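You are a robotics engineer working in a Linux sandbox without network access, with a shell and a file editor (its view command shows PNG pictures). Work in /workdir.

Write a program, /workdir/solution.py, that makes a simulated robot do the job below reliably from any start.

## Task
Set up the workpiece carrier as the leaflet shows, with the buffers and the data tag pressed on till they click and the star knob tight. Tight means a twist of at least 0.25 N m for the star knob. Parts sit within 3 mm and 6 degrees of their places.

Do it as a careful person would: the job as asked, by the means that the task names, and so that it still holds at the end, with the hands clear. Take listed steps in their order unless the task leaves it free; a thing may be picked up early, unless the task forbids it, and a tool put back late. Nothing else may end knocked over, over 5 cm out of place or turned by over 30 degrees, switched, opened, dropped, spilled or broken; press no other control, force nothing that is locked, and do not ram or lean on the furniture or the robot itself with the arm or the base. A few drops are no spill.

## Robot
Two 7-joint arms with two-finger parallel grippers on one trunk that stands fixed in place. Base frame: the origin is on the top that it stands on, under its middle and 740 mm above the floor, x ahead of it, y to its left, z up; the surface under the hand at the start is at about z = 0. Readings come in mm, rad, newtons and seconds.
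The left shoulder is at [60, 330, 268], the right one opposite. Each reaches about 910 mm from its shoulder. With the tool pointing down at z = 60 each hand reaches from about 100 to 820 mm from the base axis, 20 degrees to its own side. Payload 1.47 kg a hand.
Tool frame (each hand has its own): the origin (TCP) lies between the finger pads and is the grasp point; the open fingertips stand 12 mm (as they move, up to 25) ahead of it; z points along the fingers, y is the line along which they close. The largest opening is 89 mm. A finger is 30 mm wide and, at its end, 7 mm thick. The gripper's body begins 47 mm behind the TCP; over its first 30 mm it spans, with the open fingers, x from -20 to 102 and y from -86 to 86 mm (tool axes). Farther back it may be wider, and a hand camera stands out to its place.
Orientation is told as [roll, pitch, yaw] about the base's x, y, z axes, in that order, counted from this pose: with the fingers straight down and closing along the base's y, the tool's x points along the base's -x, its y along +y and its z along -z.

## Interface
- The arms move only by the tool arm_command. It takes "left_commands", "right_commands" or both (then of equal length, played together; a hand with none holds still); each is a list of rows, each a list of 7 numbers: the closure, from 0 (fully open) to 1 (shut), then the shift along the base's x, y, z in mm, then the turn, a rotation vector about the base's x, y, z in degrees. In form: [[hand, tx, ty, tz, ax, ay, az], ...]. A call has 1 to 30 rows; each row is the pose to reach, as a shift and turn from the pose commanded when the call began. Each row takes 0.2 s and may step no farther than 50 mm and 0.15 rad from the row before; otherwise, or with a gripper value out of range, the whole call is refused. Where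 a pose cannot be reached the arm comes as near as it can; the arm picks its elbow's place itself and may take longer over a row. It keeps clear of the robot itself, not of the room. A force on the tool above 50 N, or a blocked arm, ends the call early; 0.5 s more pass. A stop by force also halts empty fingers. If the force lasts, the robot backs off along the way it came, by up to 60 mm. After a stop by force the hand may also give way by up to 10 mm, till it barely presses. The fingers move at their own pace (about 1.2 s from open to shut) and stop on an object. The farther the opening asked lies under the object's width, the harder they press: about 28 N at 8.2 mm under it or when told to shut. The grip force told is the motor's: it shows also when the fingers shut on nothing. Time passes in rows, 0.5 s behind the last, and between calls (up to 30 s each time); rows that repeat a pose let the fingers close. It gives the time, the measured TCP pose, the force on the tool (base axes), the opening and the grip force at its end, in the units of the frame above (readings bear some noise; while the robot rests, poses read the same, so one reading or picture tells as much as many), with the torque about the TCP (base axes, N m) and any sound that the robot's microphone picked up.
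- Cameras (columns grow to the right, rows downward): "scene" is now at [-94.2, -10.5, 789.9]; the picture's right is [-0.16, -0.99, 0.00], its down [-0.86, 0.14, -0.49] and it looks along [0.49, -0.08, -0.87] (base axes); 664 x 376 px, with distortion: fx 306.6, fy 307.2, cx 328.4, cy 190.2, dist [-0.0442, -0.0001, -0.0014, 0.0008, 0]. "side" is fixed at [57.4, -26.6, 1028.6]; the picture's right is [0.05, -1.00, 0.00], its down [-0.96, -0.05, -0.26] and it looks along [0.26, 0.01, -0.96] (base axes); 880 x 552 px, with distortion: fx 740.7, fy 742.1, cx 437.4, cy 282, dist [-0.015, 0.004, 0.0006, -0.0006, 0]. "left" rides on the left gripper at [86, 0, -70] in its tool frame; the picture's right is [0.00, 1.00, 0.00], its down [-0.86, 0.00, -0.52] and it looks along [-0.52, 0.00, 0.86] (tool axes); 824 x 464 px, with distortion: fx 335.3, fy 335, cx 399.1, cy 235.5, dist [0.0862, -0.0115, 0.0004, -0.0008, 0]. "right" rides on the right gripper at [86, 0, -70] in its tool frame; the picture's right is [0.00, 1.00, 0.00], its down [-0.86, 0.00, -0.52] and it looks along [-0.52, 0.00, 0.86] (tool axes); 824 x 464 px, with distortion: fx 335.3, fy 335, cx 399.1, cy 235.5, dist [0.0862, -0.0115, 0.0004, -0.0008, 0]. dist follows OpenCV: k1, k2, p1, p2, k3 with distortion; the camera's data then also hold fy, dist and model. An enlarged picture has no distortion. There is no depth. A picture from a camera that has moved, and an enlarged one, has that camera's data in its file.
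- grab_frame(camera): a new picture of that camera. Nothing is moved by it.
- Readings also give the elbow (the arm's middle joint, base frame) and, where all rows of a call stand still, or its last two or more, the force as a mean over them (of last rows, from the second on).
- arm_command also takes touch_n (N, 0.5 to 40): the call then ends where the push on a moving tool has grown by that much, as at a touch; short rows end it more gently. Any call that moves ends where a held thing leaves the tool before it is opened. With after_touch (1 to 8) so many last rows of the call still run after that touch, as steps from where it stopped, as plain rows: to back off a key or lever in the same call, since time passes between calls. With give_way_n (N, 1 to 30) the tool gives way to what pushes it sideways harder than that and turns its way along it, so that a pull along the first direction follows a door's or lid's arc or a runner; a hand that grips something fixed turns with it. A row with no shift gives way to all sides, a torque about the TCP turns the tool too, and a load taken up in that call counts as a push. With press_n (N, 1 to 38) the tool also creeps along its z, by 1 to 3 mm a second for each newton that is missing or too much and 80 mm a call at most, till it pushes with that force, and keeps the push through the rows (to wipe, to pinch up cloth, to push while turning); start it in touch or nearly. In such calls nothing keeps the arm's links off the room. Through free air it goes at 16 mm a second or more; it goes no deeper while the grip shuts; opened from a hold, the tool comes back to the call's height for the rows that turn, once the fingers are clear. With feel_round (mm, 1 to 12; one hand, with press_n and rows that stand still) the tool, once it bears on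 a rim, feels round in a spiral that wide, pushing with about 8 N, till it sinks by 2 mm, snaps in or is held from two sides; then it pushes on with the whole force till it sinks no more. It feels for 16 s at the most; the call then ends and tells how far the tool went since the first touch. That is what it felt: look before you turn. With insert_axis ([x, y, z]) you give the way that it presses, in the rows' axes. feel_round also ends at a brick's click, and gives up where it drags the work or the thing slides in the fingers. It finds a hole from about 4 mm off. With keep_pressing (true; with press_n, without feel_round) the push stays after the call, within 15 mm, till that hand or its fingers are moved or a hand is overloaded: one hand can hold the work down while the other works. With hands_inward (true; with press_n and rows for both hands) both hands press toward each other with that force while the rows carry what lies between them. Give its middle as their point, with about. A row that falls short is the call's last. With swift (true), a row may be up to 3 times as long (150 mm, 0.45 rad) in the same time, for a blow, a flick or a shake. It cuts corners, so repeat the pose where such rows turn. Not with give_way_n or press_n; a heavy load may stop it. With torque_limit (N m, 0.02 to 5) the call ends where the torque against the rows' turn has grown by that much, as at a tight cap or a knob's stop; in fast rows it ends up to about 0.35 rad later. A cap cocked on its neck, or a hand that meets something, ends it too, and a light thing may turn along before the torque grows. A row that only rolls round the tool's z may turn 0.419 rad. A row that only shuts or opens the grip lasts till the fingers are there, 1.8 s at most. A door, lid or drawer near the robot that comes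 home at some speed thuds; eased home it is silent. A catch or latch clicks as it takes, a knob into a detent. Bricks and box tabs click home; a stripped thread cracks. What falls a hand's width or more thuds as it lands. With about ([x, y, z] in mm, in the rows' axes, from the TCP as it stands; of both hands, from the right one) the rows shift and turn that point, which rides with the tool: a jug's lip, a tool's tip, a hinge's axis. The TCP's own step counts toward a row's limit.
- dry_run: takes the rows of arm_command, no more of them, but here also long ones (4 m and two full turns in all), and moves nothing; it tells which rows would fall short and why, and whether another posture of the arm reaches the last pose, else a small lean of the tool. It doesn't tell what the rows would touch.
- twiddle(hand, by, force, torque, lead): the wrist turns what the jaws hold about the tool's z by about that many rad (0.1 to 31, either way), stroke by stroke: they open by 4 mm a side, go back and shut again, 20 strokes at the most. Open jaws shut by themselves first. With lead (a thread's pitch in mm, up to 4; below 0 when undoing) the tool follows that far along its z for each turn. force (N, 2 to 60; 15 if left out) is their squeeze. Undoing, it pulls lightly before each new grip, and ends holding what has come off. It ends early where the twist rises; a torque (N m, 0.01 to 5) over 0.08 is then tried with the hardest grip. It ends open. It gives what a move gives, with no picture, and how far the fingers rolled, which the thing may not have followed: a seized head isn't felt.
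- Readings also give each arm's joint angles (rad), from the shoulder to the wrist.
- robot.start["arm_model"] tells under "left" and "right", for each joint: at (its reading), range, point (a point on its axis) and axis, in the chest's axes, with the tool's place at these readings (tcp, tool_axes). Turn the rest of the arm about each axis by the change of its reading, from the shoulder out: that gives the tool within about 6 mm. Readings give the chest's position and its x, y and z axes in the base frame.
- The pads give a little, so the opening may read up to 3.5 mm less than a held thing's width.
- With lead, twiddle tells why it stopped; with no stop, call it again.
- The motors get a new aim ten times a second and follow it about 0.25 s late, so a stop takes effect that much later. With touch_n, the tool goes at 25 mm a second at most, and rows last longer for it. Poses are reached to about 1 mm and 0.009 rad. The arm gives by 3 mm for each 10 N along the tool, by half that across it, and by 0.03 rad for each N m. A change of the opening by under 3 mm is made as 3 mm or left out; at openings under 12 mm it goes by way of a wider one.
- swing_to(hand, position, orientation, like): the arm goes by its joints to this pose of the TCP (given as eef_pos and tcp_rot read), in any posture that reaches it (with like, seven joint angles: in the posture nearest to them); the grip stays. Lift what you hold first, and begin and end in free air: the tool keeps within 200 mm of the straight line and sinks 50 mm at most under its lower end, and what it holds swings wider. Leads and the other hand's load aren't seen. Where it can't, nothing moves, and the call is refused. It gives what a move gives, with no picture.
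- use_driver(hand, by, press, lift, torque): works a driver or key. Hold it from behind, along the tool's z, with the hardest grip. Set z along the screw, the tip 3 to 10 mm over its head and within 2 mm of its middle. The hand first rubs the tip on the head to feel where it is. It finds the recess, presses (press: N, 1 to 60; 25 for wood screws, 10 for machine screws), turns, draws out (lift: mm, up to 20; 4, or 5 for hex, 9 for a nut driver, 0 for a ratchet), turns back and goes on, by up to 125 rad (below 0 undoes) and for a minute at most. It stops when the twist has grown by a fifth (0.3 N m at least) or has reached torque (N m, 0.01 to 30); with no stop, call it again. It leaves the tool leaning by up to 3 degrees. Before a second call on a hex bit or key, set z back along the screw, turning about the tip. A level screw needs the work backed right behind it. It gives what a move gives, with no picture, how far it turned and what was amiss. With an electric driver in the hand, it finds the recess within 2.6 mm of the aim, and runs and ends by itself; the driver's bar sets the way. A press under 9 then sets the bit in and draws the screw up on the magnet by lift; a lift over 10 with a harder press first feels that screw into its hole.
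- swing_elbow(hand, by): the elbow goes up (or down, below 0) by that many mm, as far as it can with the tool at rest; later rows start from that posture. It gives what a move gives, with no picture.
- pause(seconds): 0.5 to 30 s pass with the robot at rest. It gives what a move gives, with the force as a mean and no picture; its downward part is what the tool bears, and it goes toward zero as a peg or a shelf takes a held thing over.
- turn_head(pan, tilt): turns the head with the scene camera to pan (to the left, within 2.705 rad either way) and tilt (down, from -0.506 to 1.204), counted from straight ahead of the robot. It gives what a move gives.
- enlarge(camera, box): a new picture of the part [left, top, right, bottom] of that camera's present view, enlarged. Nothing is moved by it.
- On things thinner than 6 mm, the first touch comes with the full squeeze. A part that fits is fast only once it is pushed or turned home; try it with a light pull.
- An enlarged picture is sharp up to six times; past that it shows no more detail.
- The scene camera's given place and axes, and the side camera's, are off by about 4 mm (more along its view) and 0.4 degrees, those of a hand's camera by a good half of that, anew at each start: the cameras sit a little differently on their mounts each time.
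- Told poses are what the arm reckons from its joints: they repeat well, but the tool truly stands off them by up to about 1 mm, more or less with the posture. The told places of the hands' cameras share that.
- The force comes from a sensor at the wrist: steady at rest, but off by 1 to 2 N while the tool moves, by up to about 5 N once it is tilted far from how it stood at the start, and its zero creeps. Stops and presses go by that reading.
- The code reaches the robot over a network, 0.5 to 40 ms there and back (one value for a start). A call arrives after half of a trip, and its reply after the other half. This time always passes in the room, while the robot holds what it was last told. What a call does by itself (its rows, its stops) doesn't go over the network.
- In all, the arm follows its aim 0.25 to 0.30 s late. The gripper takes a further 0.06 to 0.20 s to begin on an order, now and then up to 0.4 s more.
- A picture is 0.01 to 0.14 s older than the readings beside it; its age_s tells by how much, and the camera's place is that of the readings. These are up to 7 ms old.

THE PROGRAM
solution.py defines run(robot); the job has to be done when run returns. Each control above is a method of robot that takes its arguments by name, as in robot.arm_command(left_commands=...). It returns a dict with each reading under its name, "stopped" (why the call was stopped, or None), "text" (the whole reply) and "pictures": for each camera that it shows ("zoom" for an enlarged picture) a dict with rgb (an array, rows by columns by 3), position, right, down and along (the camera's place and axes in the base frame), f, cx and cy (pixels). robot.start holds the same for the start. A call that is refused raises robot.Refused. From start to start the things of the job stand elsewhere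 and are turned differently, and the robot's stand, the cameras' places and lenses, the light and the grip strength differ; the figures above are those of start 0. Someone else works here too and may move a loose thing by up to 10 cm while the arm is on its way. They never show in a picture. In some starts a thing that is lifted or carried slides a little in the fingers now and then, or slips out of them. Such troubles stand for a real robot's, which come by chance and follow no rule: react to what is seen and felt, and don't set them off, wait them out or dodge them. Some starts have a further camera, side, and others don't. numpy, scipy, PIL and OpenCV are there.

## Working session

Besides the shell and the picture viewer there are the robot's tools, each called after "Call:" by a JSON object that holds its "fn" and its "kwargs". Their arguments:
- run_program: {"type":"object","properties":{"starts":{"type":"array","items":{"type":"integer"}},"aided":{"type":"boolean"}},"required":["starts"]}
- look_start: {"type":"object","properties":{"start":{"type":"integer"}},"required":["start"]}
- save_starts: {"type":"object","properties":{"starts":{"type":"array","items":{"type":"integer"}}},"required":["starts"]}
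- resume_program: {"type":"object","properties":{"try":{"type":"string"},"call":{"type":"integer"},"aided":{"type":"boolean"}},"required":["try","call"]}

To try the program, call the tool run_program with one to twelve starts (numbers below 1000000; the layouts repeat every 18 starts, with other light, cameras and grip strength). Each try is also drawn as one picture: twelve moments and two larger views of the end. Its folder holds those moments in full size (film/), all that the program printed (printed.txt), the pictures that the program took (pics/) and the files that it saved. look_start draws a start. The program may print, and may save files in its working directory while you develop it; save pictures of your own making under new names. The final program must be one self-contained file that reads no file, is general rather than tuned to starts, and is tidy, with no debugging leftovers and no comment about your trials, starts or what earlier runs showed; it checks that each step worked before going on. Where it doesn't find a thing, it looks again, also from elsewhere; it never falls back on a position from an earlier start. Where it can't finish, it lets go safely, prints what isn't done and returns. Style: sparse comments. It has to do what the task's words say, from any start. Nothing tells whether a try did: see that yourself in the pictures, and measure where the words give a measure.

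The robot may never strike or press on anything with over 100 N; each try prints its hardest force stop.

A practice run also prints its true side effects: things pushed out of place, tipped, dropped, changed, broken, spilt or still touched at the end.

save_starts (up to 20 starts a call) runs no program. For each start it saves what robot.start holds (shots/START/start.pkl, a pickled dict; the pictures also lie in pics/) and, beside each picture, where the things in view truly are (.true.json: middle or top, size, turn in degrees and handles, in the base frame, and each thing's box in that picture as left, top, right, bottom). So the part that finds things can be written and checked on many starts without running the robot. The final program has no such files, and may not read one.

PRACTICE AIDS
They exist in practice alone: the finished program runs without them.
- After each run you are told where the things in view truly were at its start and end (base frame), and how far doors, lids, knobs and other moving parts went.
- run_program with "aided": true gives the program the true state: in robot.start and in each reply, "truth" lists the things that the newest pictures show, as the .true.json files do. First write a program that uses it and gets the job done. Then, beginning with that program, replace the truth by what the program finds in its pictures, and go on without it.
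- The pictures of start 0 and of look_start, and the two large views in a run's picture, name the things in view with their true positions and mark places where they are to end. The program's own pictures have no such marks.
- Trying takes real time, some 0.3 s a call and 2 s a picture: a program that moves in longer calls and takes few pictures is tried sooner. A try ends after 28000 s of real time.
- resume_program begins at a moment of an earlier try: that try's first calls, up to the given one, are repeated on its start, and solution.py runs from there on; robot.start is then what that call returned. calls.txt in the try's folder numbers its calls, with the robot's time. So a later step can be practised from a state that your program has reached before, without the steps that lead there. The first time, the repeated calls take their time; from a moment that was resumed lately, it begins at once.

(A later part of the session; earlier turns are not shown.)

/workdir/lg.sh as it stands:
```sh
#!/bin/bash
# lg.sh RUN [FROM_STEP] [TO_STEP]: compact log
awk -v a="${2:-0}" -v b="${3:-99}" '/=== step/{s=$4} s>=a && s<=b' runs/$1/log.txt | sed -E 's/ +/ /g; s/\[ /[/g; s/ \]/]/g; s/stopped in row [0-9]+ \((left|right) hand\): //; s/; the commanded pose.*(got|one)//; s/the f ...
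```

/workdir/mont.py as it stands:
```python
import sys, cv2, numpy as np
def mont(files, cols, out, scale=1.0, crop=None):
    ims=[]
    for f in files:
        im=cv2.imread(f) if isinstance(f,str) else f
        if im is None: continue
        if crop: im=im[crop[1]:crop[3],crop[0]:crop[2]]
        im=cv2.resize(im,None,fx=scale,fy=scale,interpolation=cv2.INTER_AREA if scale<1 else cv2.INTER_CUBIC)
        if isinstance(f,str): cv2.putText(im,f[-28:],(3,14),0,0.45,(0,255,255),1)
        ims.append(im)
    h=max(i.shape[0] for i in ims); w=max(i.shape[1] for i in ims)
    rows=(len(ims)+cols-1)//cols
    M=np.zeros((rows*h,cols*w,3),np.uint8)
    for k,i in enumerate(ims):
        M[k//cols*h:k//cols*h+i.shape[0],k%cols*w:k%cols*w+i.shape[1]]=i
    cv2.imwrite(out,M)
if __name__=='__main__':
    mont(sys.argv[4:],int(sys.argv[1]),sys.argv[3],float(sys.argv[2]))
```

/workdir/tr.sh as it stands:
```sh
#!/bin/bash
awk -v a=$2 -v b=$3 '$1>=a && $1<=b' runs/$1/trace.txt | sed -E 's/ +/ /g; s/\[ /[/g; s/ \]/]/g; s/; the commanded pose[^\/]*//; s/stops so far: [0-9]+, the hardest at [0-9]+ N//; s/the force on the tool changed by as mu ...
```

```bash
cd /workdir && for n in 156 158; do grep -n -o -E ".{0,140}(limit|50|over).{0,160}" runs/047_start$n/trace.txt | grep -i -E "stop" | cut -c1-330 | head -5; done; W=230 ./lg.sh 047_start156 2 3 | head -70
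```

```text
43: 148.7 arm_com l 27 {'touch_n': 33} [350.8 -62.7  63.8] F [-0.2  0.9  1.9] gap 0.0 q [ 0.6  0.3  0.4  2.2 -0.2  0.7  0. ] heard: snap / stopped in row 26 (left hand): the force on the tool changed by 
187:[ 0.8  0.2  0.4  2.4 -0.2  0.5 -0.2] stops so far: 1, the hardest at 52 N / stopped in row 24 (left hand): the force on the tool passed its limit at 52 N (the readings are from after the stop); the commanded pose is now the measured one
215: 683.5 arm_com r 8 {'touch_n': 15} [226.3 -58.6  50.2] F [-1.4 -2.2  6.2] gap 38.0 q [ 0.7 -0.1  0.4  2.8  0.1  0.5  0.2] stops so far: 1, the hardest at 52 N
216: 685.4 arm_com r 1 {} [226.3 -58.7  50.3] F [ 0.1 -0.2 -0.5] gap 44.1 q [ 0.7 -0.1  0.4  2.8  0.1  0.5  0.2] stops so far: 1, the hardest at 52 N
236: 731.1 arm_com l 9 {'touch_n': 6} [230.5  22.4  50.7] F [-0.2  0.4  0. ] gap 29.6 q [ 0.9 -0.   0.2  2.7 -0.3  0.5 -1.2] stops so far: 1, the hardest at 52 N / stopped in row 9 (left hand): the force on the too
94: 295.0 arm_com l 27 {'touch_n': 33} [295.2 150.7  64.8] F [-0.1 -0.2  0.2] gap 0.0 q [ 0.1 -0.3  0.6  2.8  0.3  0.6 -1.2] heard: snap / stops so far: 1, the hardest at 50 N / stopped in row 19 (left hand): 
94:the force on the tool passed its limit at 50 N (the readings are from after the stop); the commanded pose is now the measured one
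95: 296.2 arm_com l 3 {} [294.9 150.6 120.6] F [ 0.1  0.  -0.2] gap 0.0 q [ 0.1 -0.5  0.5  2.8  0.3  0.8 -1.2] stops so far: 1, the hardest at 50 N
96: 297.9 arm_com l 1 {} [295.2 150.9 120. ] F [ 0.2  0.1 -0.5] gap 69.5 q [ 0.1 -0.5  0.5  2.8  0.3  0.8 -1.2] stops so far: 1, the hardest at 50 N
97:299.5 arm_com l 3 {} [311.3 246.7 179.9] F [ 0.1  0.1 -0.5] gap 69.5 q [ 0.  -0.7  0.3  2.8  0.2  1.1 -1.4] stops so far: 1, the hardest at 50 N
 365.1 === step 2 buffer
 369.0 inspect buffer [301.31 211.48 22.99] [37, 38] [('buffer', 0, 177), ('buffer', 0, 177), ('buffer', 180, 70), ('buffer', 180, 70)] [301.59 211.88 22.81]
 369.0 plan left 1.71 b -10 w 38 10 final [-0.17 0.05 -0.98] [231. 106. 48.] [-0.15 0.09 -0.98]
 374.7 pregrasp 39 0.92 286 [-0.5 0.06 0.29]
 379.1 down [-0.54 0.52 -0.12] False [301.5 211.84 22.79] 0
 381.0 shut 34.8 38 [0.4 0. 0.3]
 386.9 in hand 0.86 [0.86 0.79 0.79 0.79 0.47 0.79 0.21] [-0.73 -0.63 0.59] 0.2
 386.9 carrier 40 0.81 310 [-0.12 0.55 0.36] -0.08
 391.2 lower 6 [-0.29 -0.03 11.21] True
 393.4 lower 15 [-0.19 -0.43 0.91] False
 395.9 carrier 41 0.89 337 [0.1 0.02 0.46] 0.01
 395.9 seat buffer 0.87 [-0.11 -0.07 1.25] 0.1
 398.2 carrier 42 0.89 355 [0.04 0.14 0.2] 0.31
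 405.3 fasten [-0.2 -0.96 -3.57] True
 408.2 carrier 43 0.9 360 [-0.05 0.06 -0.25] -0.02
 408.2 seat buffer 0.85 [0.11 0.3 0.3] 0.0
 408.2 === step 3 buffer
 413.6 inspect buffer [351.42 273.4 32.47] [44, 45] [('buffer', 90, 90), ('buffer', 90, 89), ('buffer', 89, 88), ('buffer', 89, 88)] [351.58 273.91 31.12]
 416.7 inspect buffer [351.58 273.91 31.12] [44, 45, 46] [('buffer', 90, 112), ('buffer', 90, 87), ('buffer', 90, 87), ('buffer', 90, 86)] [351.37 274.08 31.24]
 416.7 plan left 6.04 b -30 w 38 10 final [0.53 0.71 -0.47] [209. -68. 43.] [0.44 0.24 -0.87]
 421.7 elbow left [-134. 274. 487.] [22. 391. 557.] [-19. 364. 553.]
 427.0 pregrasp 47 0.91 271 [0.92 0.31 0.63]
 431.6 down [0.64 0.12 0.2] False [351.44 274.07 31.2] 90
 433.3 shut 35.1 38 [0.7 0.4 0.3]
 443.8 DROP buffer [310.58 313.25 85.]
 446.0 TROUBLE test drop
 449.9 elbow left [119. 564. 442.] [204. 394. 521.] [185. 434. 518.]
 458.1 elbow left [-40. 80. 395.] [-144. 369. 481.] [-150. 302. 477.]
 466.1 elbow left [-77. 259. 523.] [-18. 392. 549.] [-69. 293. 534.]
 474.9 elbow left [127. 107. 454.] [-64. 257. 529.] [-39. 217. 525.]
 479.4 unflip left [-0.51 -0.68 -0.01 2.31 -0.01 1.52 0.01]
 495.5 things leaflet 426,66,132 t0 s0; nest 350,-236,38 t0 s90; carrier 290,22,10 t0 s84; board B 285,-237,11 t0 s68; board A 270,271,5 t0 s64; knob 171,219,26 t1 s86; tag 264,284,20 t14 s121; bush 278,-177,21 t4 s80; bush 281,-2
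 529.7 elbow left [-85. 290. 525.] [-48. 384. 540.] [-71. 329. 535.]
 532.2 inspect buffer [305.72 300.12 29.56] [52, 53] [('buffer', 90, 117), ('buffer', 90, 117), ('buffer', 90, 117), ('buffer', 90, 85)] [306.28 299.1 30.33]
 532.2 plan left 6.99 b -30 w 38 10 final [-0.67 -0.57 -0.48] [214. -71. 46.] [0.36 0.34 -0.87]
 542.0 pregrasp 54 0.92 271 [-0.27 -0.25 0.59]
 546.4 down [0.13 0.45 0.06] False [306.32 299.07 31.95] 90
 548.1 shut 35.7 38 [1.3 0.3 0.3]
 557.5 in hand 0.83 [0.83 0.77 0.6 0.37 0.25 0.35 0.26] [-2.09 -0. 0.86] 0.3
 557.5 carrier 55 0.72 364 [-0.67 0.63 1.06] -0.06
 562.1 lower 6 [0.74 -0.48 11.42] True
 564.5 lower 15 [0.74 -0.28 0.72] False
 567.2 carrier 56 0.73 254 [0.15 0.23 0.92] 0.09
 567.2 seat buffer 0.85 [0.08 -0.04 1.04] 0.0
 569.2 elbow left [173. 189. 504.] [85. 176. 522.] [130. 182. 517.]
 572.6 carrier 57 0.71 433 [-0.17 -0.06 0.95] 0.02
 585.8 fasten [-1.59 -4.99 -24.57] False
 588.4 carrier 58 0.9 437 [0.67 0.98 0.86] 0.1
 588.4 seat buffer 0.38 [-0.05 -0. 7.05] 0.2
 588.4 TROUBLE the buffer is not in its seat
 595.7 elbow left [-156. 364. 470.] [-138. 262. 480.] [-153. 324. 476.]
 626.6 things leaflet 426,66,132 t0 s0; nest 350,-236,38 t0 s82; carrier 291,22,10 t0 s80; board B 285,-237,11 t0 s70; board A 268,271,5 t0 s62; knob 167,223,26 t35 s53; tag 265,283,19 t9 s118; bush 281,-297,21 t2 s90; bush 278,-1
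 660.4 elbow right [-124. -370. 498.] [-59. -447. 514.] [-96. -408. 510.]
 662.3 inspect buffer [224.6 -56.78 37.8] [63, 64] [('buffer', 22, 138), ('buffer', 22, 137), ('buffer', 22, 137), ('buffer', 22, 136)] [224.85 -56.31 38.39]
 662.3 plan right 1.45 b 0 w 38 10 final [0.13 -0.35 -0.93] [226. -60. 48.] [-0. 0. -1.]
 667.6 pregrasp 65 0.82 291 [-0.8 -0.73 -0.38]
 672.0 down [0.25 -0.26 -0.07] False [224.82 -56.32 38.37] 22
 673.4 shut 38.0 38 [-2.1 -0.1 -0.9]
 677.8 in hand 0.87 [0.87 0.8 0.8 0.8 0.8 0.8 0.4] [-0.74 0.41 1.07] 0.1
 677.8 carrier 66 0.76 196 [-0.11 0.32 -0.35] 0.16
 681.3 lower 6 [0.26 -0.11 11.15] True
 683.5 lower 15 [-0.24 -0.31 0.95] False
 686.6 carrier 67 0.86 262 [0.01 0.02 -0.51] -0.01
 686.6 seat buffer 0.84 [-0.02 -0.17 1.06] 0.1
 689.0 carrier 68 0.86 220 [0.14 -0.03 0.08] 0.01
 696.0 fasten [0.8 0.27 -2.87] True
 698.9 carrier 69 0.86 222 [-0.04 0.19 -0.28] -0.02
 698.9 seat buffer 0.84 [-0.17 -0.08 0.19] 0.1
```

```bash
cd /workdir && W=300 ./tr.sh 047_start156 566 590; W=260 ./tr.sh 047_start158 280 297; grep -h -E "set down" runs/047_start*/log.txt | wc -l; for n in 146 147 148 149 151 153 154 156 158 160; do grep -E -B4 "set down" runs/047_start$n/log.txt | grep -E "plan|set down" | sed -E 's/ +/ /g' | cut -c1-150 | sed "s/^/$n /"; done
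```

```text
 566.5 l 1 {} [212.2 -72. 47.6] F [0.4 0.1 -0.1] gap 44.1 q [0.7 0.5 0.8 2.1 -0.8 1.2 -0.4] 
 567.2 l 3 {} [209.3 -73.9 52.9] F [0.3 0. -0.5] gap 44.1 q [0.7 0.5 0.8 2.1 -0.8 1.2 -0.4] left hand out of reach, approached as far as the arm can: row 1 (row 1: the arm would meet the other arm; short by 10.0 mm and 0.0 rad)
 569.2 swing_e l 0 {'by': 17.27017457443344} [209.4 -73.7 52.7] F [0.1 0. -0.3] gap 44.1 q [1. 0.4 0.4 2.1 -0.7 1.1 -0.5] 
 571.8 l 10 {} [224.5 -60.3 107.4] F [0.3 -0.1 -0.8] gap 38.0 q [0.7 0. 0.4 2.4 -0. 0.7 -0.4] 
 572.6 l 1 {} [224.5 -60.5 107.4] F [0.2 -0.3 -0.4] gap 38.0 q [0.7 0. 0.4 2.4 -0. 0.7 -0.4] 
 574.5 l 1 {'touch_n': 15} [224.1 -58.9 79.8] F [0.3 -0.3 -0.5] gap 38.0 q [0.7 0.1 0.4 2.4 -0.1 0.6 -0.3] 
 580.5 l 27 {'touch_n': 33} [224.1 -64.4 58.4] F [-4.8 0.4 20.2] gap 38.0 q [0.7 0.2 0.4 2.4 -0.1 0.6 -0.3] 
 585.8 l 27 {'touch_n': 40} [222.8 -64.6 43.] F [-2.3 3.2 2.9] gap 37.7 q [0.8 0.2 0.4 2.4 -0.2 0.5 -0.2]  / stopped in row 24 (left hand): the force on the tool passed its limit at 52 N (the readings are from after the stop)
 587.0 l 3 {} [223.6 -65.6 97.7] F [0.2 -0.5 -0.9] gap 37.7 q [0.8 0.1 0.4 2.4 -0.1 0.7 -0.3] 
 588.4 l 1 {} [223.7 -65.6 97.6] F [0.5 -0.3 -0.3] gap 69.6 q [0.8 0.1 0.4 2.4 -0.1 0.7 -0.3] 
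 589.9 l 1 {} [223.7 -65.6 97.5] F [0.3 -0.2 -0.4] gap 79.5 q [0.8 0.1 0.4 2.4 -0.1 0.7 -0.3] 
 280.7 l 1 {} [293.3 141.9 72.8] F [-0.4 0.7 -0.2] gap 36.9 q [-0.1 -0.2 1. 2.7 -0.2 0.8 -0.8] 
 283.8 l 13 {'touch_n': 6} [293.1 141.3 55.3] F [-0.9 0.8 0.9] gap 36.9 q [-0.1 -0.1 1. 2.7 -0.3 0.8 -0.7] stopped in row 13 (left hand): TOUCH
 284.8 l 1 {} [293.1 142.5 55.2] F [-0.3 0.7 0.1] gap 44.1 q [-0.1 -0.1 1. 2.7 -0.3 0.8 -0.7] 
 286.0 l 3 {} [288.7 123.4 107.] F [-0.5 0.7 0.1] gap 44.1 q [-0. -0.3 0.9 2.6 -0.1 0.9 -0.9] 
 288.1 l 5 {} [294.2 150.6 107.8] F [0. -0.1 -0.2] gap 0.0 q [0.1 -0.5 0.6 2.8 0.3 0.8 -1.2] 
 288.9 l 1 {} [294.3 150.6 107.7] F [0. -0.1 -0.1] gap 0.0 q [0.1 -0.5 0.6 2.8 0.3 0.8 -1.2] 
 290.7 l 1 {'touch_n': 15} [294.9 151.3 79.5] F [0.1 0.1 -0.1] gap 0.0 q [0.1 -0.4 0.6 2.8 0.3 0.6 -1.2] 
 295.0 l 27 {'touch_n': 33} [295.2 150.7 64.8] F [-0.1 -0.2 0.2] gap 0.0 q [0.1 -0.3 0.6 2.8 0.3 0.6 -1.2] heard: snap /  / stopped in row 19 (left hand): the force on the tool passed its limit at 50 N (the readings are from after the stop)
 296.2 l 3 {} [294.9 150.6 120.6] F [0.1 0. -0.2] gap 0.0 q [0.1 -0.5 0.5 2.8 0.3 0.8 -1.2] 
43
146  415.7 plan left 20.74 b 150 w 29.8 10 [-0.5 0.05 -0.87] [356. 233. 40.] [-0. 0.82 -0.57]
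146  463.8 set down [ 0. -0.03 1.12] False [-0.4 0. -0.5]
146  473.0 plan left 11.54 b 60 w 29.8 10 [-0.05 -0.5 -0.86] [356. 245. 43.] [-0. 0.5 -0.87]
146  507.0 set down [-0.1 0.26 0.15] False [-0.2 -0.1 -0.2]
146  920.5 set down [-0.12 -0.36 -1.72] True [0.1 1.5 2.4]
147  373.8 plan left 18.03 b 150 w 38 10 [ 0.08 -0.49 -0.87] [356. 274. 47.] [-0. -0.77 -0.64]
147  420.1 set down [ 0.3 0.3 -0.33] True [ 1.5 1.1 -1. ]
147  741.6 set down [-0.22 0. 0.45] False [-0.6 -0.3 -0.5]
148  696.5 set down [-0.17 -0.49 0.22] False [-0.5 0.2 0.5]
148  704.2 plan right 10.8 b 60 w 27.6 10 [ 0.23 0.43 -0.87] [ 444. -550. 31.] [ 0.41 0.71 -0.57]
148  738.5 set down [ 0.77 0.27 -1.02] True [-0.4 0.3 0.2]
148  904.0 plan right 20.45 b 150 w 17.7 10 [-0.43 0.25 -0.87] [ 438. -560. 30.] [ 0.35 0.61 -0.71]
148  933.6 set down [0.61 0.34 0.45] False [-0.5 0.3 -0.7]
148  941.0 plan right 9.55 b 40 w 27.6 10 [-0.3 -0.4 -0.87] [ 445. -548. 35.] [ 0.32 0.56 -0.77]
148  968.0 set down [ 0.12 0.06 -0.75] True [-0.4 0.3 0.2]
148 1013.7 plan right 14.97 b -90 w 11.7 10 [ 0.15 -0.31 -0.94] [ 465. -514. 34.] [ 0. 0. -1.]
148 1054.6 set down [-0.53 -0.13 -0.28] True [-0.8 0.3 0.5]
148 1155.5 set down [-0.53 0.04 -0.91] True [-0.8 0.6 0. ]
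148 1353.3 plan left 18.58 b 150 w 18.4 10 [-0.44 -0.25 -0.87] [356. 254. 49.] [-0. 0.71 -0.71]
148 1390.6 set down [-0.6 -0.13 -0.48] True [-0.5 0.5 0.8]
148 1399.2 plan left 9.42 b 20 w 38.5 10 [ 0.11 -0.57 -0.82] [356. 273. 52.] [-0. 0.34 -0.94]
148 1423.1 set down [-0.2 -0.05 -1.3 ] True [-1. 0.6 1.6]
149  426.0 set down [ 0. -0.19 0.21] False [0.7 1.4 1.9]
151  685.1 plan left 21.0 b -170 w 29.8 10 [-0.05 -0.17 -0.98] [356. 228. 41.] [-0. 0.17 -0.98]
151  740.0 set down [-0.2 0.1 -0.16] True [ 0.1 -0.2 0.6]
151  746.7 plan left 19.57 b -120 w 29.8 10 [ 0.16 0.85 -0.5 ] [356. 250. 44.] [ 0. -0.42 -0.91]
151  785.6 set down [-0.5 0.46 -0.8 ] True [ 0. -0.4 0.1]
151  800.8 plan left 12.66 b 60 w 29.8 10 [ 0.06 0.5 -0.86] [361. 217. 43.] [-0.25 -0.43 -0.87]
151  842.8 set down [-0.03 -0.57 -0.75] True [-0.4 -0.1 0.6]
151 1271.5 plan left 19.09 b 150 w 18.4 10 [ 0.26 0.43 -0.87] [356. 206. 49.] [-0. 0.71 -0.71]
151 1309.0 set down [ 0.4 -0.43 -1.38] True [-0.2 0.2 0.9]
151 1316.5 plan left 12.27 b 60 w 38.5 10 [-0.2 -0.51 -0.84] [356. 218. 44.] [-0. 0.82 -0.57]
151 1346.7 set down [-0.2 -0.15 -1.17] True [-0.2 0.1 0.8]
151 1421.3 plan left 12.7 b -30 w 38.5 10 [ 0.4 0.22 -0.89] [350. 198. 48.] [ 0.21 0.37 -0.91]
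151 1457.0 set down [-0.06 -0.64 -0.89] True [-0.3 0. 0.6]
153  430.9 plan right 17.79 b -110 w 21.8 10 [-0.34 0.01 -0.94] [ 481. -527. 32.] [-0.17 -0.3 -0.94]
153  464.7 set down [-0.13 -0.18 -1. ] True [-0.3 0. 0.6]
153  845.6 set down [-0.6 -0.48 -0.62] True [0.3 0.3 0.1]
154  480.8 plan right 16.12 b -80 w 27.6 10 [ 0.02 0.31 -0.95] [ 428. -422. 35.] [-0. 0.17 -0.98]
154  545.5 set down [-0.5 -0.14 0.02] True [-0.6 -0.1 0. ]
154  554.1 plan right 11.51 b -30 w 27.6 10 [-0.06 0.86 -0.5 ] [ 428. -400. 33.] [ 0. -0.42 -0.91]
154  585.0 set down [-0.1 -0.49 0.78] True [-0.8 -0.4 0. ]
154  879.6 plan left 18.67 b 150 w 18.4 10 [-0.48 -0.13 -0.87] [332. 254. 49.] [-0. 0.71 -0.71]
154  923.3 set down [-0.4 0.87 0.02] True [ 0.3 -0.6 0.6]
154  930.9 plan left 12.48 b 60 w 38.5 10 [-0.22 -0.5 -0.84] [332. 266. 44.] [-0. 0.82 -0.57]
154  965.7 set down [-0.3 -0.65 -0.27] True [ 0.2 -0.5 0.5]
156  858.3 plan right 14.8 b 80 w 21.8 10 [ 0.06 -0.19 -0.98] [ 404. -537. 32.] [ 0.09 0.15 -0.98]
156  907.5 set down [-0.27 0.58 -0.25] True [ 0.1 -0.5 0.2]
156 1181.4 set down [ 0.22 0.12 -1.38] True [ 1.1 0. -0.4]
156 1227.0 set down [-0.48 0.31 -1.17] True [0.6 0.6 0.2]
158  482.6 plan right 19.23 b 160 w 17.7 10 [-0.26 0.22 -0.94] [ 404. -416. 32.] [-0. 0.82 -0.57]
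158  543.6 set down [-0.3 0.55 -0.38] True [-0.3 0.5 0.2]
158  549.7 plan right 11.44 b 60 w 27.6 10 [ 0. -0.49 -0.87] [ 404. -409. 31.] [-0. 0.82 -0.57]
158  582.1 set down [ 0.7 -0.16 0.08] False [-0.4 0.8 -0.1]
158  682.6 set down [-0.8 -0.35 0.12] False [-0.5 0.2 1.1]
158  689.9 plan right 11.38 b 60 w 27.6 10 [ 0.01 -0.5 -0.87] [ 404. -409. 31.] [-0. 0.82 -0.57]
158  724.3 set down [-0.6 -0.26 -0.22] False [-0.4 0.8 2.6]
158 1014.5 plan left 18.78 b 150 w 18.4 10 [ 0.07 0.49 -0.87] [308. 302. 49.] [-0. 0.71 -0.71]
158 1060.4 set down [-0.1 0.17 -0.18] True [-1.2 2. 1.3]
158 1076.5 plan left 14.23 b 50 w 38.5 10 [ 0.07 -0.07 -1. ] [308. 316. 46.] [-0. 0.71 -0.71]
158 1116.7 set down [ 0.4 -0.59 -1.22] True [-1.7 2. 1.4]
160  596.6 plan left 14.47 b 110 w 38 10 [-0.42 0.05 -0.9 ] [311. 261. 48.] [-0.17 -0.3 -0.94]
160  645.3 set down [-0.56 -0.26 -1.9 ] True [ 0.3 -0.4 0. ]
160  695.0 set down [-0.3 0.4 0.1] True [-0.7 1.4 1.9]
160 1108.9 plan right 23.79 b 180 w 29.8 10 [-0. 0. -1.] [ 404. -536. 28.] [ 0. -0. -1.]
160 1139.8 set down [-0.7 0. -0.02] True [-0.3 0. 0.5]
160 1146.2 plan right 19.25 b 150 w 29.8 10 [-0.23 -0.44 -0.87] [ 392. -556. 28.] [ 0.41 0.71 -0.57]
160 1176.9 set down [0.09 0.31 1.02] False [-0.2 0.1 -0.1]
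160 1186.9 plan right 10.89 b 60 w 29.8 10 [-0.28 -0.42 -0.86] [ 399. -449. 31.] [ 0.25 0.43 -0.87]
160 1216.2 set down [ 0.13 -0.53 0.65] False [ 0. 0. -0.3]
160 1406.0 plan right 19.64 b 160 w 17.7 10 [-0.26 0.22 -0.94] [ 392. -557. 32.] [ 0.41 0.71 -0.57]
160 1445.5 set down [-0.03 0.3 -0.48] True [-0.2 0.1 0.9]
160 1454.3 plan right 11.49 b 60 w 27.6 10 [-0.24 -0.44 -0.86] [ 396. -550. 31.] [ 0.41 0.71 -0.57]
160 1482.3 set down [ 0.97 -0.23 1.38] False [-0.5 0.1 -0.2]
160 1971.8 set down [-0.1 -0.07 -0.89] True [-0.4 0.8 0.4]
```

```bash
cd /workdir && python3 mont.py 2 1.0 /tmp/m156.png runs/047_start156/o056_seat_buffer.jpg runs/047_start156/o058_seat_buffer.jpg runs/047_start156/o063_inspect_buffer.jpg runs/047_start156/o069_seat_buffer.jpg; ls runs/047_start156/pics | sed -n 50,62p
```

```text
127_zoom.png
131_zoom.json
131_zoom.png
139_zoom.json
139_zoom.png
142_zoom.json
142_zoom.png
147_zoom.json
147_zoom.png
162_zoom.json
162_zoom.png
166_zoom.json
166_zoom.png
```

View /tmp/m156.png

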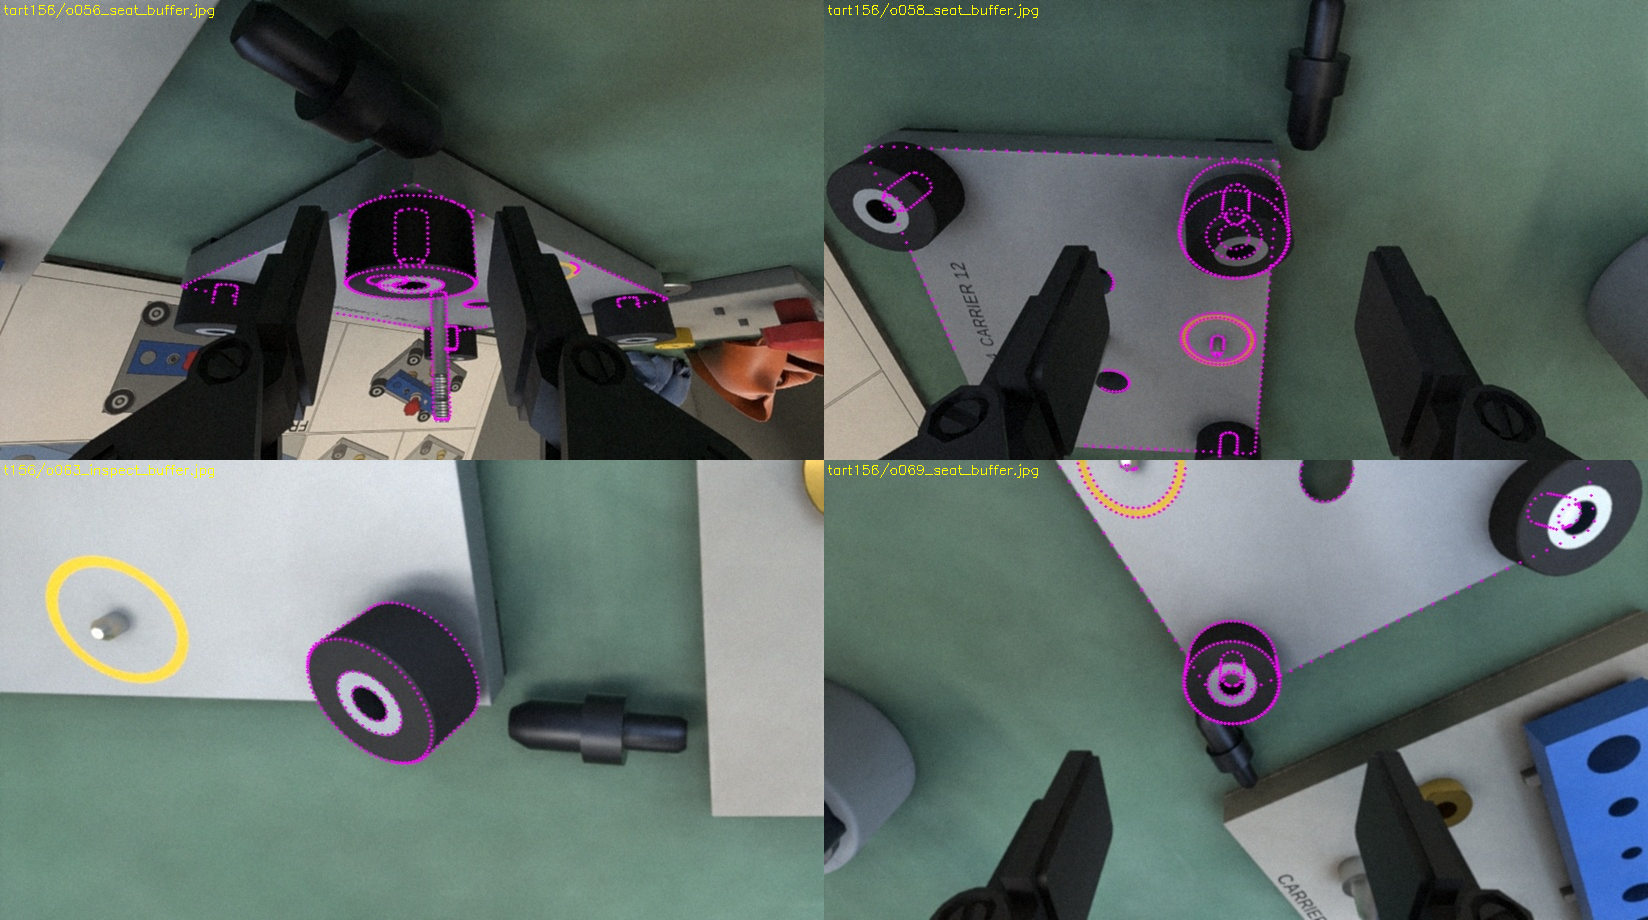

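```bash
cd /workdir && sed -n 115,340p src/c_motion.py; sed -n 29,226p src/g_cell.py
```

```text
        return None


class Hand:
    def __init__(self, cell, name):
        self.cell, self.name = cell, name
        self.side = 1 if name == 'left' else -1
        start = cell.robot.start
        self.chain = Chain(start['arm_model'][name], np.array(start['chest position']))
        self.opening = OPEN
        self.held = None
        self.grip = None
        self.origin = None
        self.raised_at = None
        self.mount = np.eye(4)
        self.mat = None

    def reading(self, what):
        return np.array(self.cell.reply[f'{self.name}_{what}'], float)

    @property
    def T(self):
        R = Rotation.from_euler('xyz', self.reading('tcp_rot')).as_matrix()
        return pose(self.reading('eef_pos'), R @ DOWN)

    @property
    def gap(self):
        return float(self.reading('finger_gap'))

    def holds(self):
        return self.gap > self.opening + 3

    def rows(self, poses):
        now, rows, last = self.T, [], np.zeros(3)
        for T in poses:
            v = rotvec(T[:3, :3] @ now[:3, :3].T)
            last = min((v, v - 2 * np.pi * unit(v)), key=lambda option: norm(option - last))
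            rows.append([1 - self.opening / OPEN, *map(float, T[:3, 3] - now[:3, 3]), *map(float, np.degrees(last))])
        return rows

    def command(self, rows, **options):
        reply = self.cell.call('arm_command', **{self.name + '_commands': rows}, **options)
        return reply['stopped']

    def line(self, start, end, spin=None, step=None):
        """Poses along a straight line; spin is the turn about the tool's axis, the short way if None."""
        step = step or (20 if self.held else 40)
        (swing0, spin0), (swing1, spin1) = swing_and_spin(start[:3, :3]), swing_and_spin(end[:3, :3])
        spin = wrap(spin1 - spin0) if spin is None else spin
        shift = end[:3, 3] - start[:3, 3]
        count = int(max(norm(shift) / step, (norm(swing1 - swing0) + abs(spin)) / 0.135)) + 1
        return [pose(start[:3, 3] + t * shift,
                     rot(swing0 + t * (swing1 - swing0)) @ rot(UP * (spin0 + t * spin)) @ DOWN)
                for t in np.arange(1, count + 1) / count]

    def legs(self, corners):
        return [T for a, b in zip(corners, corners[1:]) for T in self.line(a, b)]

    def stretches(self, poses):
        """Splits a path into calls, and tells of each whether the tool comes down among the things in it."""
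        low, result = 135 if self.held else 110, []
        for before, T in zip([self.T, *poses], poses):
            sinking = T[2, 3] < min(low, before[2, 3] - 3)
            if not result or result[-1][0] != sinking or len(result[-1][1]) == 21:
                result.append((sinking, []))
            result[-1][1].append(T)
        return result

    def follow(self, poses):
        """Tells whether the tool has arrived."""
        for sinking, stretch in self.stretches(poses):
            stopped = self.command(self.rows(stretch), **({'touch_n': 15} if sinking else {}))
            if stopped:
                raise Trouble(stopped.split(';')[0])
            left = inverse(self.T) @ stretch[-1]
            if norm(left[:3, 3]) > 4 or norm(rotvec(left[:3, :3])) > 0.04:
                return False
        return True

    def move(self, T):
        if not self.follow(self.line(self.T, T)):
            raise Trouble(f'the {self.name} hand fell short')

    def shift(self, by, step=25.0, **options):
        """Moves by that much, whatever the tool bears; tells why the move was stopped."""
        count = min(int(norm(by) / step) + 1, 30)
        rows = [[1 - self.opening / OPEN, *map(float, by * (k + 1) / count), 0, 0, 0] for k in range(count)]
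        return self.command(rows, **options)

    def set_opening(self, opening):
        self.opening = float(np.clip(opening, 0, OPEN))
        self.shift(np.zeros(3))

    def in_reach(self, poses):
        picked = poses[::-1][::int(np.ceil(len(poses) / 30))][::-1]
        try:
            return 'fall short' not in self.cell.ask('dry_run', **{self.name + '_commands': self.rows(picked)})['text']
        except Trouble:
            return False

    def strain(self, T):
        """How awkward the arm's posture at T is; infinite where T is out of reach."""
        q = self.chain.solve(T)
        if q is None:
            return np.inf
        if Room(self.cell.backdrop()).around(self.chain.forward(q)[1][3:6], 70) < 60:
            return np.inf
        crowded = max(230 - norm(backed(T, 150)[:2, 3] - [60, -330 * self.side]), 0) / 25
        excess = np.maximum([abs(q[6]) - 2.6, abs(q[6]) - 2.9, q[3] - 2.8, 0.9 - q[3], 0.45 - q[5]], 0)
        return crowded + excess @ [6, 25, 7, 3, 10]

    def effort(self, T):
        strain = self.strain(T)
        if np.isinf(strain):
            return strain
        roll = abs(self.chain.solve(T)[6] - self.reading('joint angles')[6])
        return strain + 0.2 * roll + norm(T[:3, 3] - self.T[:3, 3]) / 500

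    def spin_to(self, T):
        """The turn about the tool's axis that leads to T without passing the last joint's stop."""
        q = self.chain.solve(T)
        spins = []
        for where, joint in ((self.T, self.reading('joint angles')[6]), (T, 0 if q is None else q[6])):
            guess = np.pi + self.chain.bearing(where) + self.side * joint
            spins.append(guess + wrap(swing_and_spin(where[:3, :3])[1] - guess))
        return spins[1] - spins[0]

    def clearance(self, T, room):
        least = room.clearance(T, max(self.gap, self.opening), 14)
        return room.around(apply(T @ self.grip, part_cloud(self.held.kind)), least) if self.held else least

    def is_free(self, start, end, spin, room, needed):
        return all(self.clearance(T, room) >= needed(T) for T in self.line(start, end, spin, step=15))

    def sidesteps(self, T):
        inward = ([320, 120 * self.side, 0] - T[:3, 3]) * [1, 1, 0]
        return [inward / 2, inward, *circle(8) * 80]

    def ways(self, goal):
        """Paths to the goal that keep clear of things: out to some level, across and in. The most direct first."""
        start, room = self.T, self.cell.room()
        ends = [(T[:3, 3], self.clearance(T, room) - 2) for T in (start, goal)]
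        spins = [self.spin_to(goal)]
        if abs(spins[0]) > np.pi + 0.5:
            spins.append(wrap(spins[0]))

        def needed(T):
            return min(12, *[clear + norm(T[:3, 3] - at) / 4 for at, clear in ends])

        def exits(T, level):
            overs = (shifted(T, aside + UP * max(level - T[2, 3], 0)) for aside in (0, *self.sidesteps(T)))
            return list(itertools.islice((over for over in overs if self.is_free(T, over, None, room, needed)), 3))

        def crossings(level):
            return (leg for leg in itertools.product(exits(start, level), exits(goal, level), spins)
                    if self.is_free(*leg, room, needed))

        least = min(12, *[clear for _, clear in ends])
        if norm(goal[:2, 3] - start[:2, 3]) < 70 and self.is_free(start, goal, spins[0], room, lambda T: least):
            yield self.line(start, goal, spins[0])
        levels = functools.lru_cache(None)(crossings)
        for level in (105, 140, 200, 320) * 6:
            for out, over, spin in itertools.islice(levels(level), 3):
                legs = (start, out, None), (out, over, spin), (over, goal, None)
                yield [T for leg in legs if leg[2] is not None or not np.allclose(*leg[:2]) for T in self.line(*leg)]

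    def raise_elbow(self):
        q = self.chain.solve(self.T)
        if q is not None and self.raised_at != self.T.round(1).tolist():
            elbow, best = (self.chain.forward(angles)[1][3] for angles in (self.reading('joint angles'), q))
            if norm(best - elbow) > 90 and best[2] > elbow[2] + 10:
                with contextlib.suppress(Trouble):
                    self.cell.call('swing_elbow', hand=self.name, by=float(best[2] - elbow[2]))
                log('elbow', self.name, elbow.round(), best.round(), self.chain.forward(self.reading('joint angles'))[1][3].round()) #DEV
                self.raised_at = self.T.round(1).tolist()

    def route(self, goal, then=()):
        """A free path to the goal from which the poses in then can be reached too, or None."""
        self.raise_elbow()
        onward = self.legs([goal, *then])
        paths = itertools.islice(self.ways(goal), 50 if self.held else 7)
        return next((path for path in paths if self.in_reach(path + onward)), None)

    def go(self, goal, then=()):
        for _ in range(2):
            path = self.route(goal, then)
            if not path or self.follow(path):
                return bool(path)
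        return False

    def rise(self):
        """Goes high above the table without turning; from a tight spot, first back along the fingers or aside."""
        room = self.cell.room()
        needed = min(self.clearance(self.T, room) - 2, 12)
        backs = [-by * self.T[:3, 2] for by in (0, 60, 120, 180)]
        for step in backs + [aside + UP * lift for lift in (0, 40) for aside in self.sidesteps(self.T)]:
            out = shifted(self.T, step)
            path = self.legs([self.T, out, shifted(out, UP * max(340 - out[2, 3], 0))])
            if all(self.clearance(T, room) >= needed for T in path) and self.in_reach(path) and self.follow(path):
                return
        self.move(shifted(self.T, UP * (340 - self.T[2, 3])))

    def swing(self, T):
        """Goes by the joints to a pose high above the table, into the elbow-up posture."""
        if self.T[2, 3] < 320:
            self.rise()
        with warnings.catch_warnings():
            warnings.simplefilter('ignore')
            angles = Rotation.from_matrix(T[:3, :3] @ DOWN).as_euler('xyz')
        self.cell.call('swing_to', hand=self.name, position=T[:3, 3].tolist(), orientation=angles.tolist(),
                       like=self.chain.solve(T).tolist())

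    def park(self):
        goal = pose([300, 470 * self.side, 340], tool(180 + 30 * self.side))
        if norm(self.T[:3, 3] - goal[:3, 3]) > 10:
            if not self.go(goal):
                self.swing(goal)
            self.raise_elbow()
            if abs(self.reading('joint angles')[2]) > 1.8:
                with contextlib.suppress(Trouble):
                    self.swing(goal)
                log('unflip', self.name, self.reading('joint angles')) #DEV
class Cell:
    """The robot and what it knows of the things on the table."""

    def __init__(self, robot):
        self.robot, self.reply = robot, robot.start
        self.things, self.clutter, self.ruled_out, self.tried, self.stations, self.nudged = [], [], [], [], [], []
        self.fast = self.refit = False
        self.bare = None
        self.rounds = itertools.cycle(SURVEYS)
        self.hands = Hand(self, 'left'), Hand(self, 'right')

    def ask(self, name, **arguments):
        try:
            reply = getattr(self.robot, name)(**arguments)
        except self.robot.Refused as refusal:
            raise Trouble(f'{name} was refused: {refusal}')
        heard = ' '.join(line for line in reply['text'].splitlines() if line.startswith('heard'))
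        for sound in re.findall('snap|click|pop', heard):
            self.fast = sound != 'pop'
        return reply

    def call(self, name, **arguments):
        self.reply = self.ask(name, **arguments)
        return self.reply

    def first(self, kind):
        return next((thing for thing in self.things if thing.kind == kind), None)

    def others(self, but=None):
        left_out = [but, *(hand.held for hand in self.hands)]
        return [thing for thing in self.things if thing not in left_out]

    def solids(self, but=None):
        return ROBOT_SOLIDS + self.clutter + self.backdrop()[:1] + solids_of(self.others(but))

    def room(self, but=None):
        return Room(KEEP_OFF + self.solids(but))

    def backdrop(self):
        """The wall, taken to stand right behind the leaflet, and the leaflet."""
        leaflet = self.first('leaflet')
        return [box((leaflet.T[0, 3] + 250, 0, 500), (100, 3000, 1000)), *leaflet.solids()] if leaflet else []

    def loose(self, kind):
        return [thing for thing in self.things if thing.kind == kind and thing.seat is None]

    def fitted(self):
        return [thing for thing in self.things if thing.seat is not None]

    def free_ground(self, but):
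        """Where a part may be set down: on the bare mat, or between the pegs of the buffer board."""
        slab, *pegs = self.first('board A').solids()
        outside = distance(AREA + UP * slab[1][2], slab)
        free = self.bare & (outside > 2) | (outside < -4)
        for solid in pegs + solids_of(thing for thing in self.others(but) if thing.kind in KIT):
            free &= distance(AREA + UP * solid[0][2, 3], solid) > 0
        return free

    def move_carrier(self, T):
        self.first('carrier').T = T
        for thing in self.fitted():
            thing.T = T @ thing.seat

    def use(self, hand):
        for other in self.hands:
            if other is not hand:
                other.park()

    def picture(self, hand, box):
        reply = self.ask('enlarge', camera=hand.name, box=box)
        return View(reply['pictures']['zoom'], hand, hand.T, hand.gap)

    def close_up(self, hand, point, zoom):
        return self.picture(hand, zoom_box(hand.T, point, zoom))

    def look(self, hand, point, zoom, earlier=(), high=250, out=140, yaws=(180, 135, 225, 90, 270)):
        """Goes and takes a picture of the point, from another side than the earlier ones; None if it cannot."""
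        options, solids, room = [], self.solids(), self.room()
        for bearing in circle(12):
            eye = point * [1, 1, 0] + out * bearing + UP * high
            if any(angle_between(bearing, (view.eye - point) * [1, 1, 0]) < 80 for view in earlier):
                continue
            blocked = hidden(point + circle(8) * 12, eye, [s for s in solids if distance(point, s) > 3], 0).mean()
            for T in (view_pose(eye, point, yaw) for yaw in yaws):
                if T is not None and room.clearance(T, OPEN) > 20:
                    options.append((hand.effort(T) + 2 * blocked, T))
        for cost, T in sorted(options, key=rating)[:6]:
            if np.isfinite(cost) and hand.go(T):
                return self.close_up(hand, point, zoom)
        return None

    def overview(self):
        views, poses = [], next(self.rounds)
        for hand in self.hands:
            own = []
            self.use(hand)
            for x, y, z, yaw, lean in poses:
                T = pose([x, y * hand.side, z], tool(yaw, lean))
                if not (self.things or own) or not hand.go(T):
                    hand.swing(T)
                hand.raise_elbow()
                own.append(self.picture(hand, [100, 0, 700, 338]))
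            if hand.mat is None:
                hand.mat = np.mean([mat_colour(view) for view in own], 0)
            views += own
            hand.park()
        return views

    def map_table(self):
        """Finds the flat things, the leaflet and the clutter, and calibrates the cameras on them."""
        views = []
        for _ in SURVEYS:
            views += self.overview()
            flats = []
            for kind in ('nest', *PLATE_KINDS):
                flats += filter(None, [find_flat(kind, views, flats)])
            plates, leaflet = [thing for thing in flats if thing.kind != 'nest'], find_leaflet(views, solids_of(flats))
            if leaflet and sum(plate.score > 0.36 for plate in plates) == 3:
                break
        if len(plates) < 3 or not leaflet:
            raise Trouble('the carrier, a board or the leaflet is not in sight')
        self.things = flats + leaflet
        calibrate(views + self.carrier_views(), plates, (8, 6, 4, 3, 2, 1.5, 1))
        self.clutter, self.bare = find_clutter(views, self.things)
        return views

    def survey(self):
        """Looks over the whole table for everything that is not yet fitted."""
        if self.bare is None:
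            self.things = []
            views = self.map_table()
        else:
            views = self.overview()
            for kind in ('nest', *PLATE_KINDS):
                known = self.first(kind)
                flats = [t for t in self.things if t.kind in PLATES and t.kind != kind and t.seat is None]
                if known not in self.fitted():
                    found = find_flat(kind, views, flats, known, self.fitted() * (kind == 'carrier'))
                    self.things = [thing for thing in [*self.things, found] if thing and thing is not known]
        remembered = [thing for thing in self.things if thing.kind in PROFILES and thing.seat is None]
        self.things = [thing for thing in self.things if thing not in remembered]
        for thing in self.things:
            if thing.kind in PLATES and thing.seat is None and thing.score > 0.3:
                refine(thing, views, (5, 3, 2, 1.5), UPRIGHT if thing.kind == 'nest' else FLAT, self.solids(but=thing))
        self.move_carrier(self.first('carrier').T)
        for thing in remembered:
            thing.score = min(thing.score, 22)
        wanted = {kind: count - sum(thing.kind == kind for thing in self.fitted()) for kind, count in KIT.items()}
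        self.things += find_parts(views, wanted, self.things, self.clutter, self.ruled_out, remembered)

    def look_behind(self, kind):
        """Looks from the parked hands for a part that has rolled back past the arms' columns."""
        views = [self.close_up(hand, np.array([40, 540 * hand.side, 0]), 1.5) for hand in self.hands]
        self.things += find_parts(views, {kind: 1}, self.things, self.clutter, self.ruled_out)
        log('behind', [v.n for v in views], [(t.centre, t.score) for t in self.loose(kind)]) #DEV

    def carrier_views(self):
        middle, views = apply(self.first('carrier').T, UP * PLATE_TOP), []
        for hand in self.hands:
            own = []
            for yaws in ((180,), (90 * hand.side, 60 * hand.side)):
                own += filter(None, [self.look(hand, middle, 1.2, own, 270, 80, yaws)])
            views += own
            hand.park()
        return views

    def further_view(self, thing, views):
        for hand in sorted(self.hands, key=lambda hand: -hand.side * thing.centre[1]):
            self.use(hand)
            view = self.look(hand, thing.centre, 1.4 if thing.kind == 'nest' else 2.6, views)
            if view:
                return [view]
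        return []

    def inspect(self, thing):
        """Looks at a loose thing from side after side, till its pose is beyond doubt, and corrects it."""
        views, others = self.further_view(thing, []), self.others(but=thing)
        for _ in range(3):
            views += self.further_view(thing, views)
            best, *rest = identify(thing, views, others, self.clutter)
            log('inspect', thing.kind, thing.centre, [v.n for v in views], [(o.kind, round(o.tilt), round(o.score)) for o in [best, *rest[:3]]], best.centre) #DEV
            if best.kind != thing.kind or best.score < 15:
                break
            rivals = [other for other in rest if other.kind != best.kind or angle_between(other.axis, best.axis) > 25
                      or other.kind == 'nest' and other.T[:3, 0] @ best.T[:3, 0] < 0]
            moved, thing.T = norm(best.centre - thing.centre), best.T
            if moved < 25 and best.score > max([DOUBTFUL] + [rival.score + 9 for rival in rivals]):
                break
        if best.kind != thing.kind or best.score < 28:
            self.things.remove(thing)
            self.ruled_out.append(thing)
            raise Trouble(f'the {thing.kind} is not where it was seen')
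        thing.T, thing.score = settle(best, views, solids_of(others)).T, best.score
        afloat = apply(thing.T, part_cloud(thing.kind))[:, 2].min() - ground_level(thing.centre, others)
        if abs(afloat) < 1.5:
            thing.T = shifted(thing.T, -UP * afloat)
        log_views('inspect', views, [thing], thing.centre) #DEV
        return views
```

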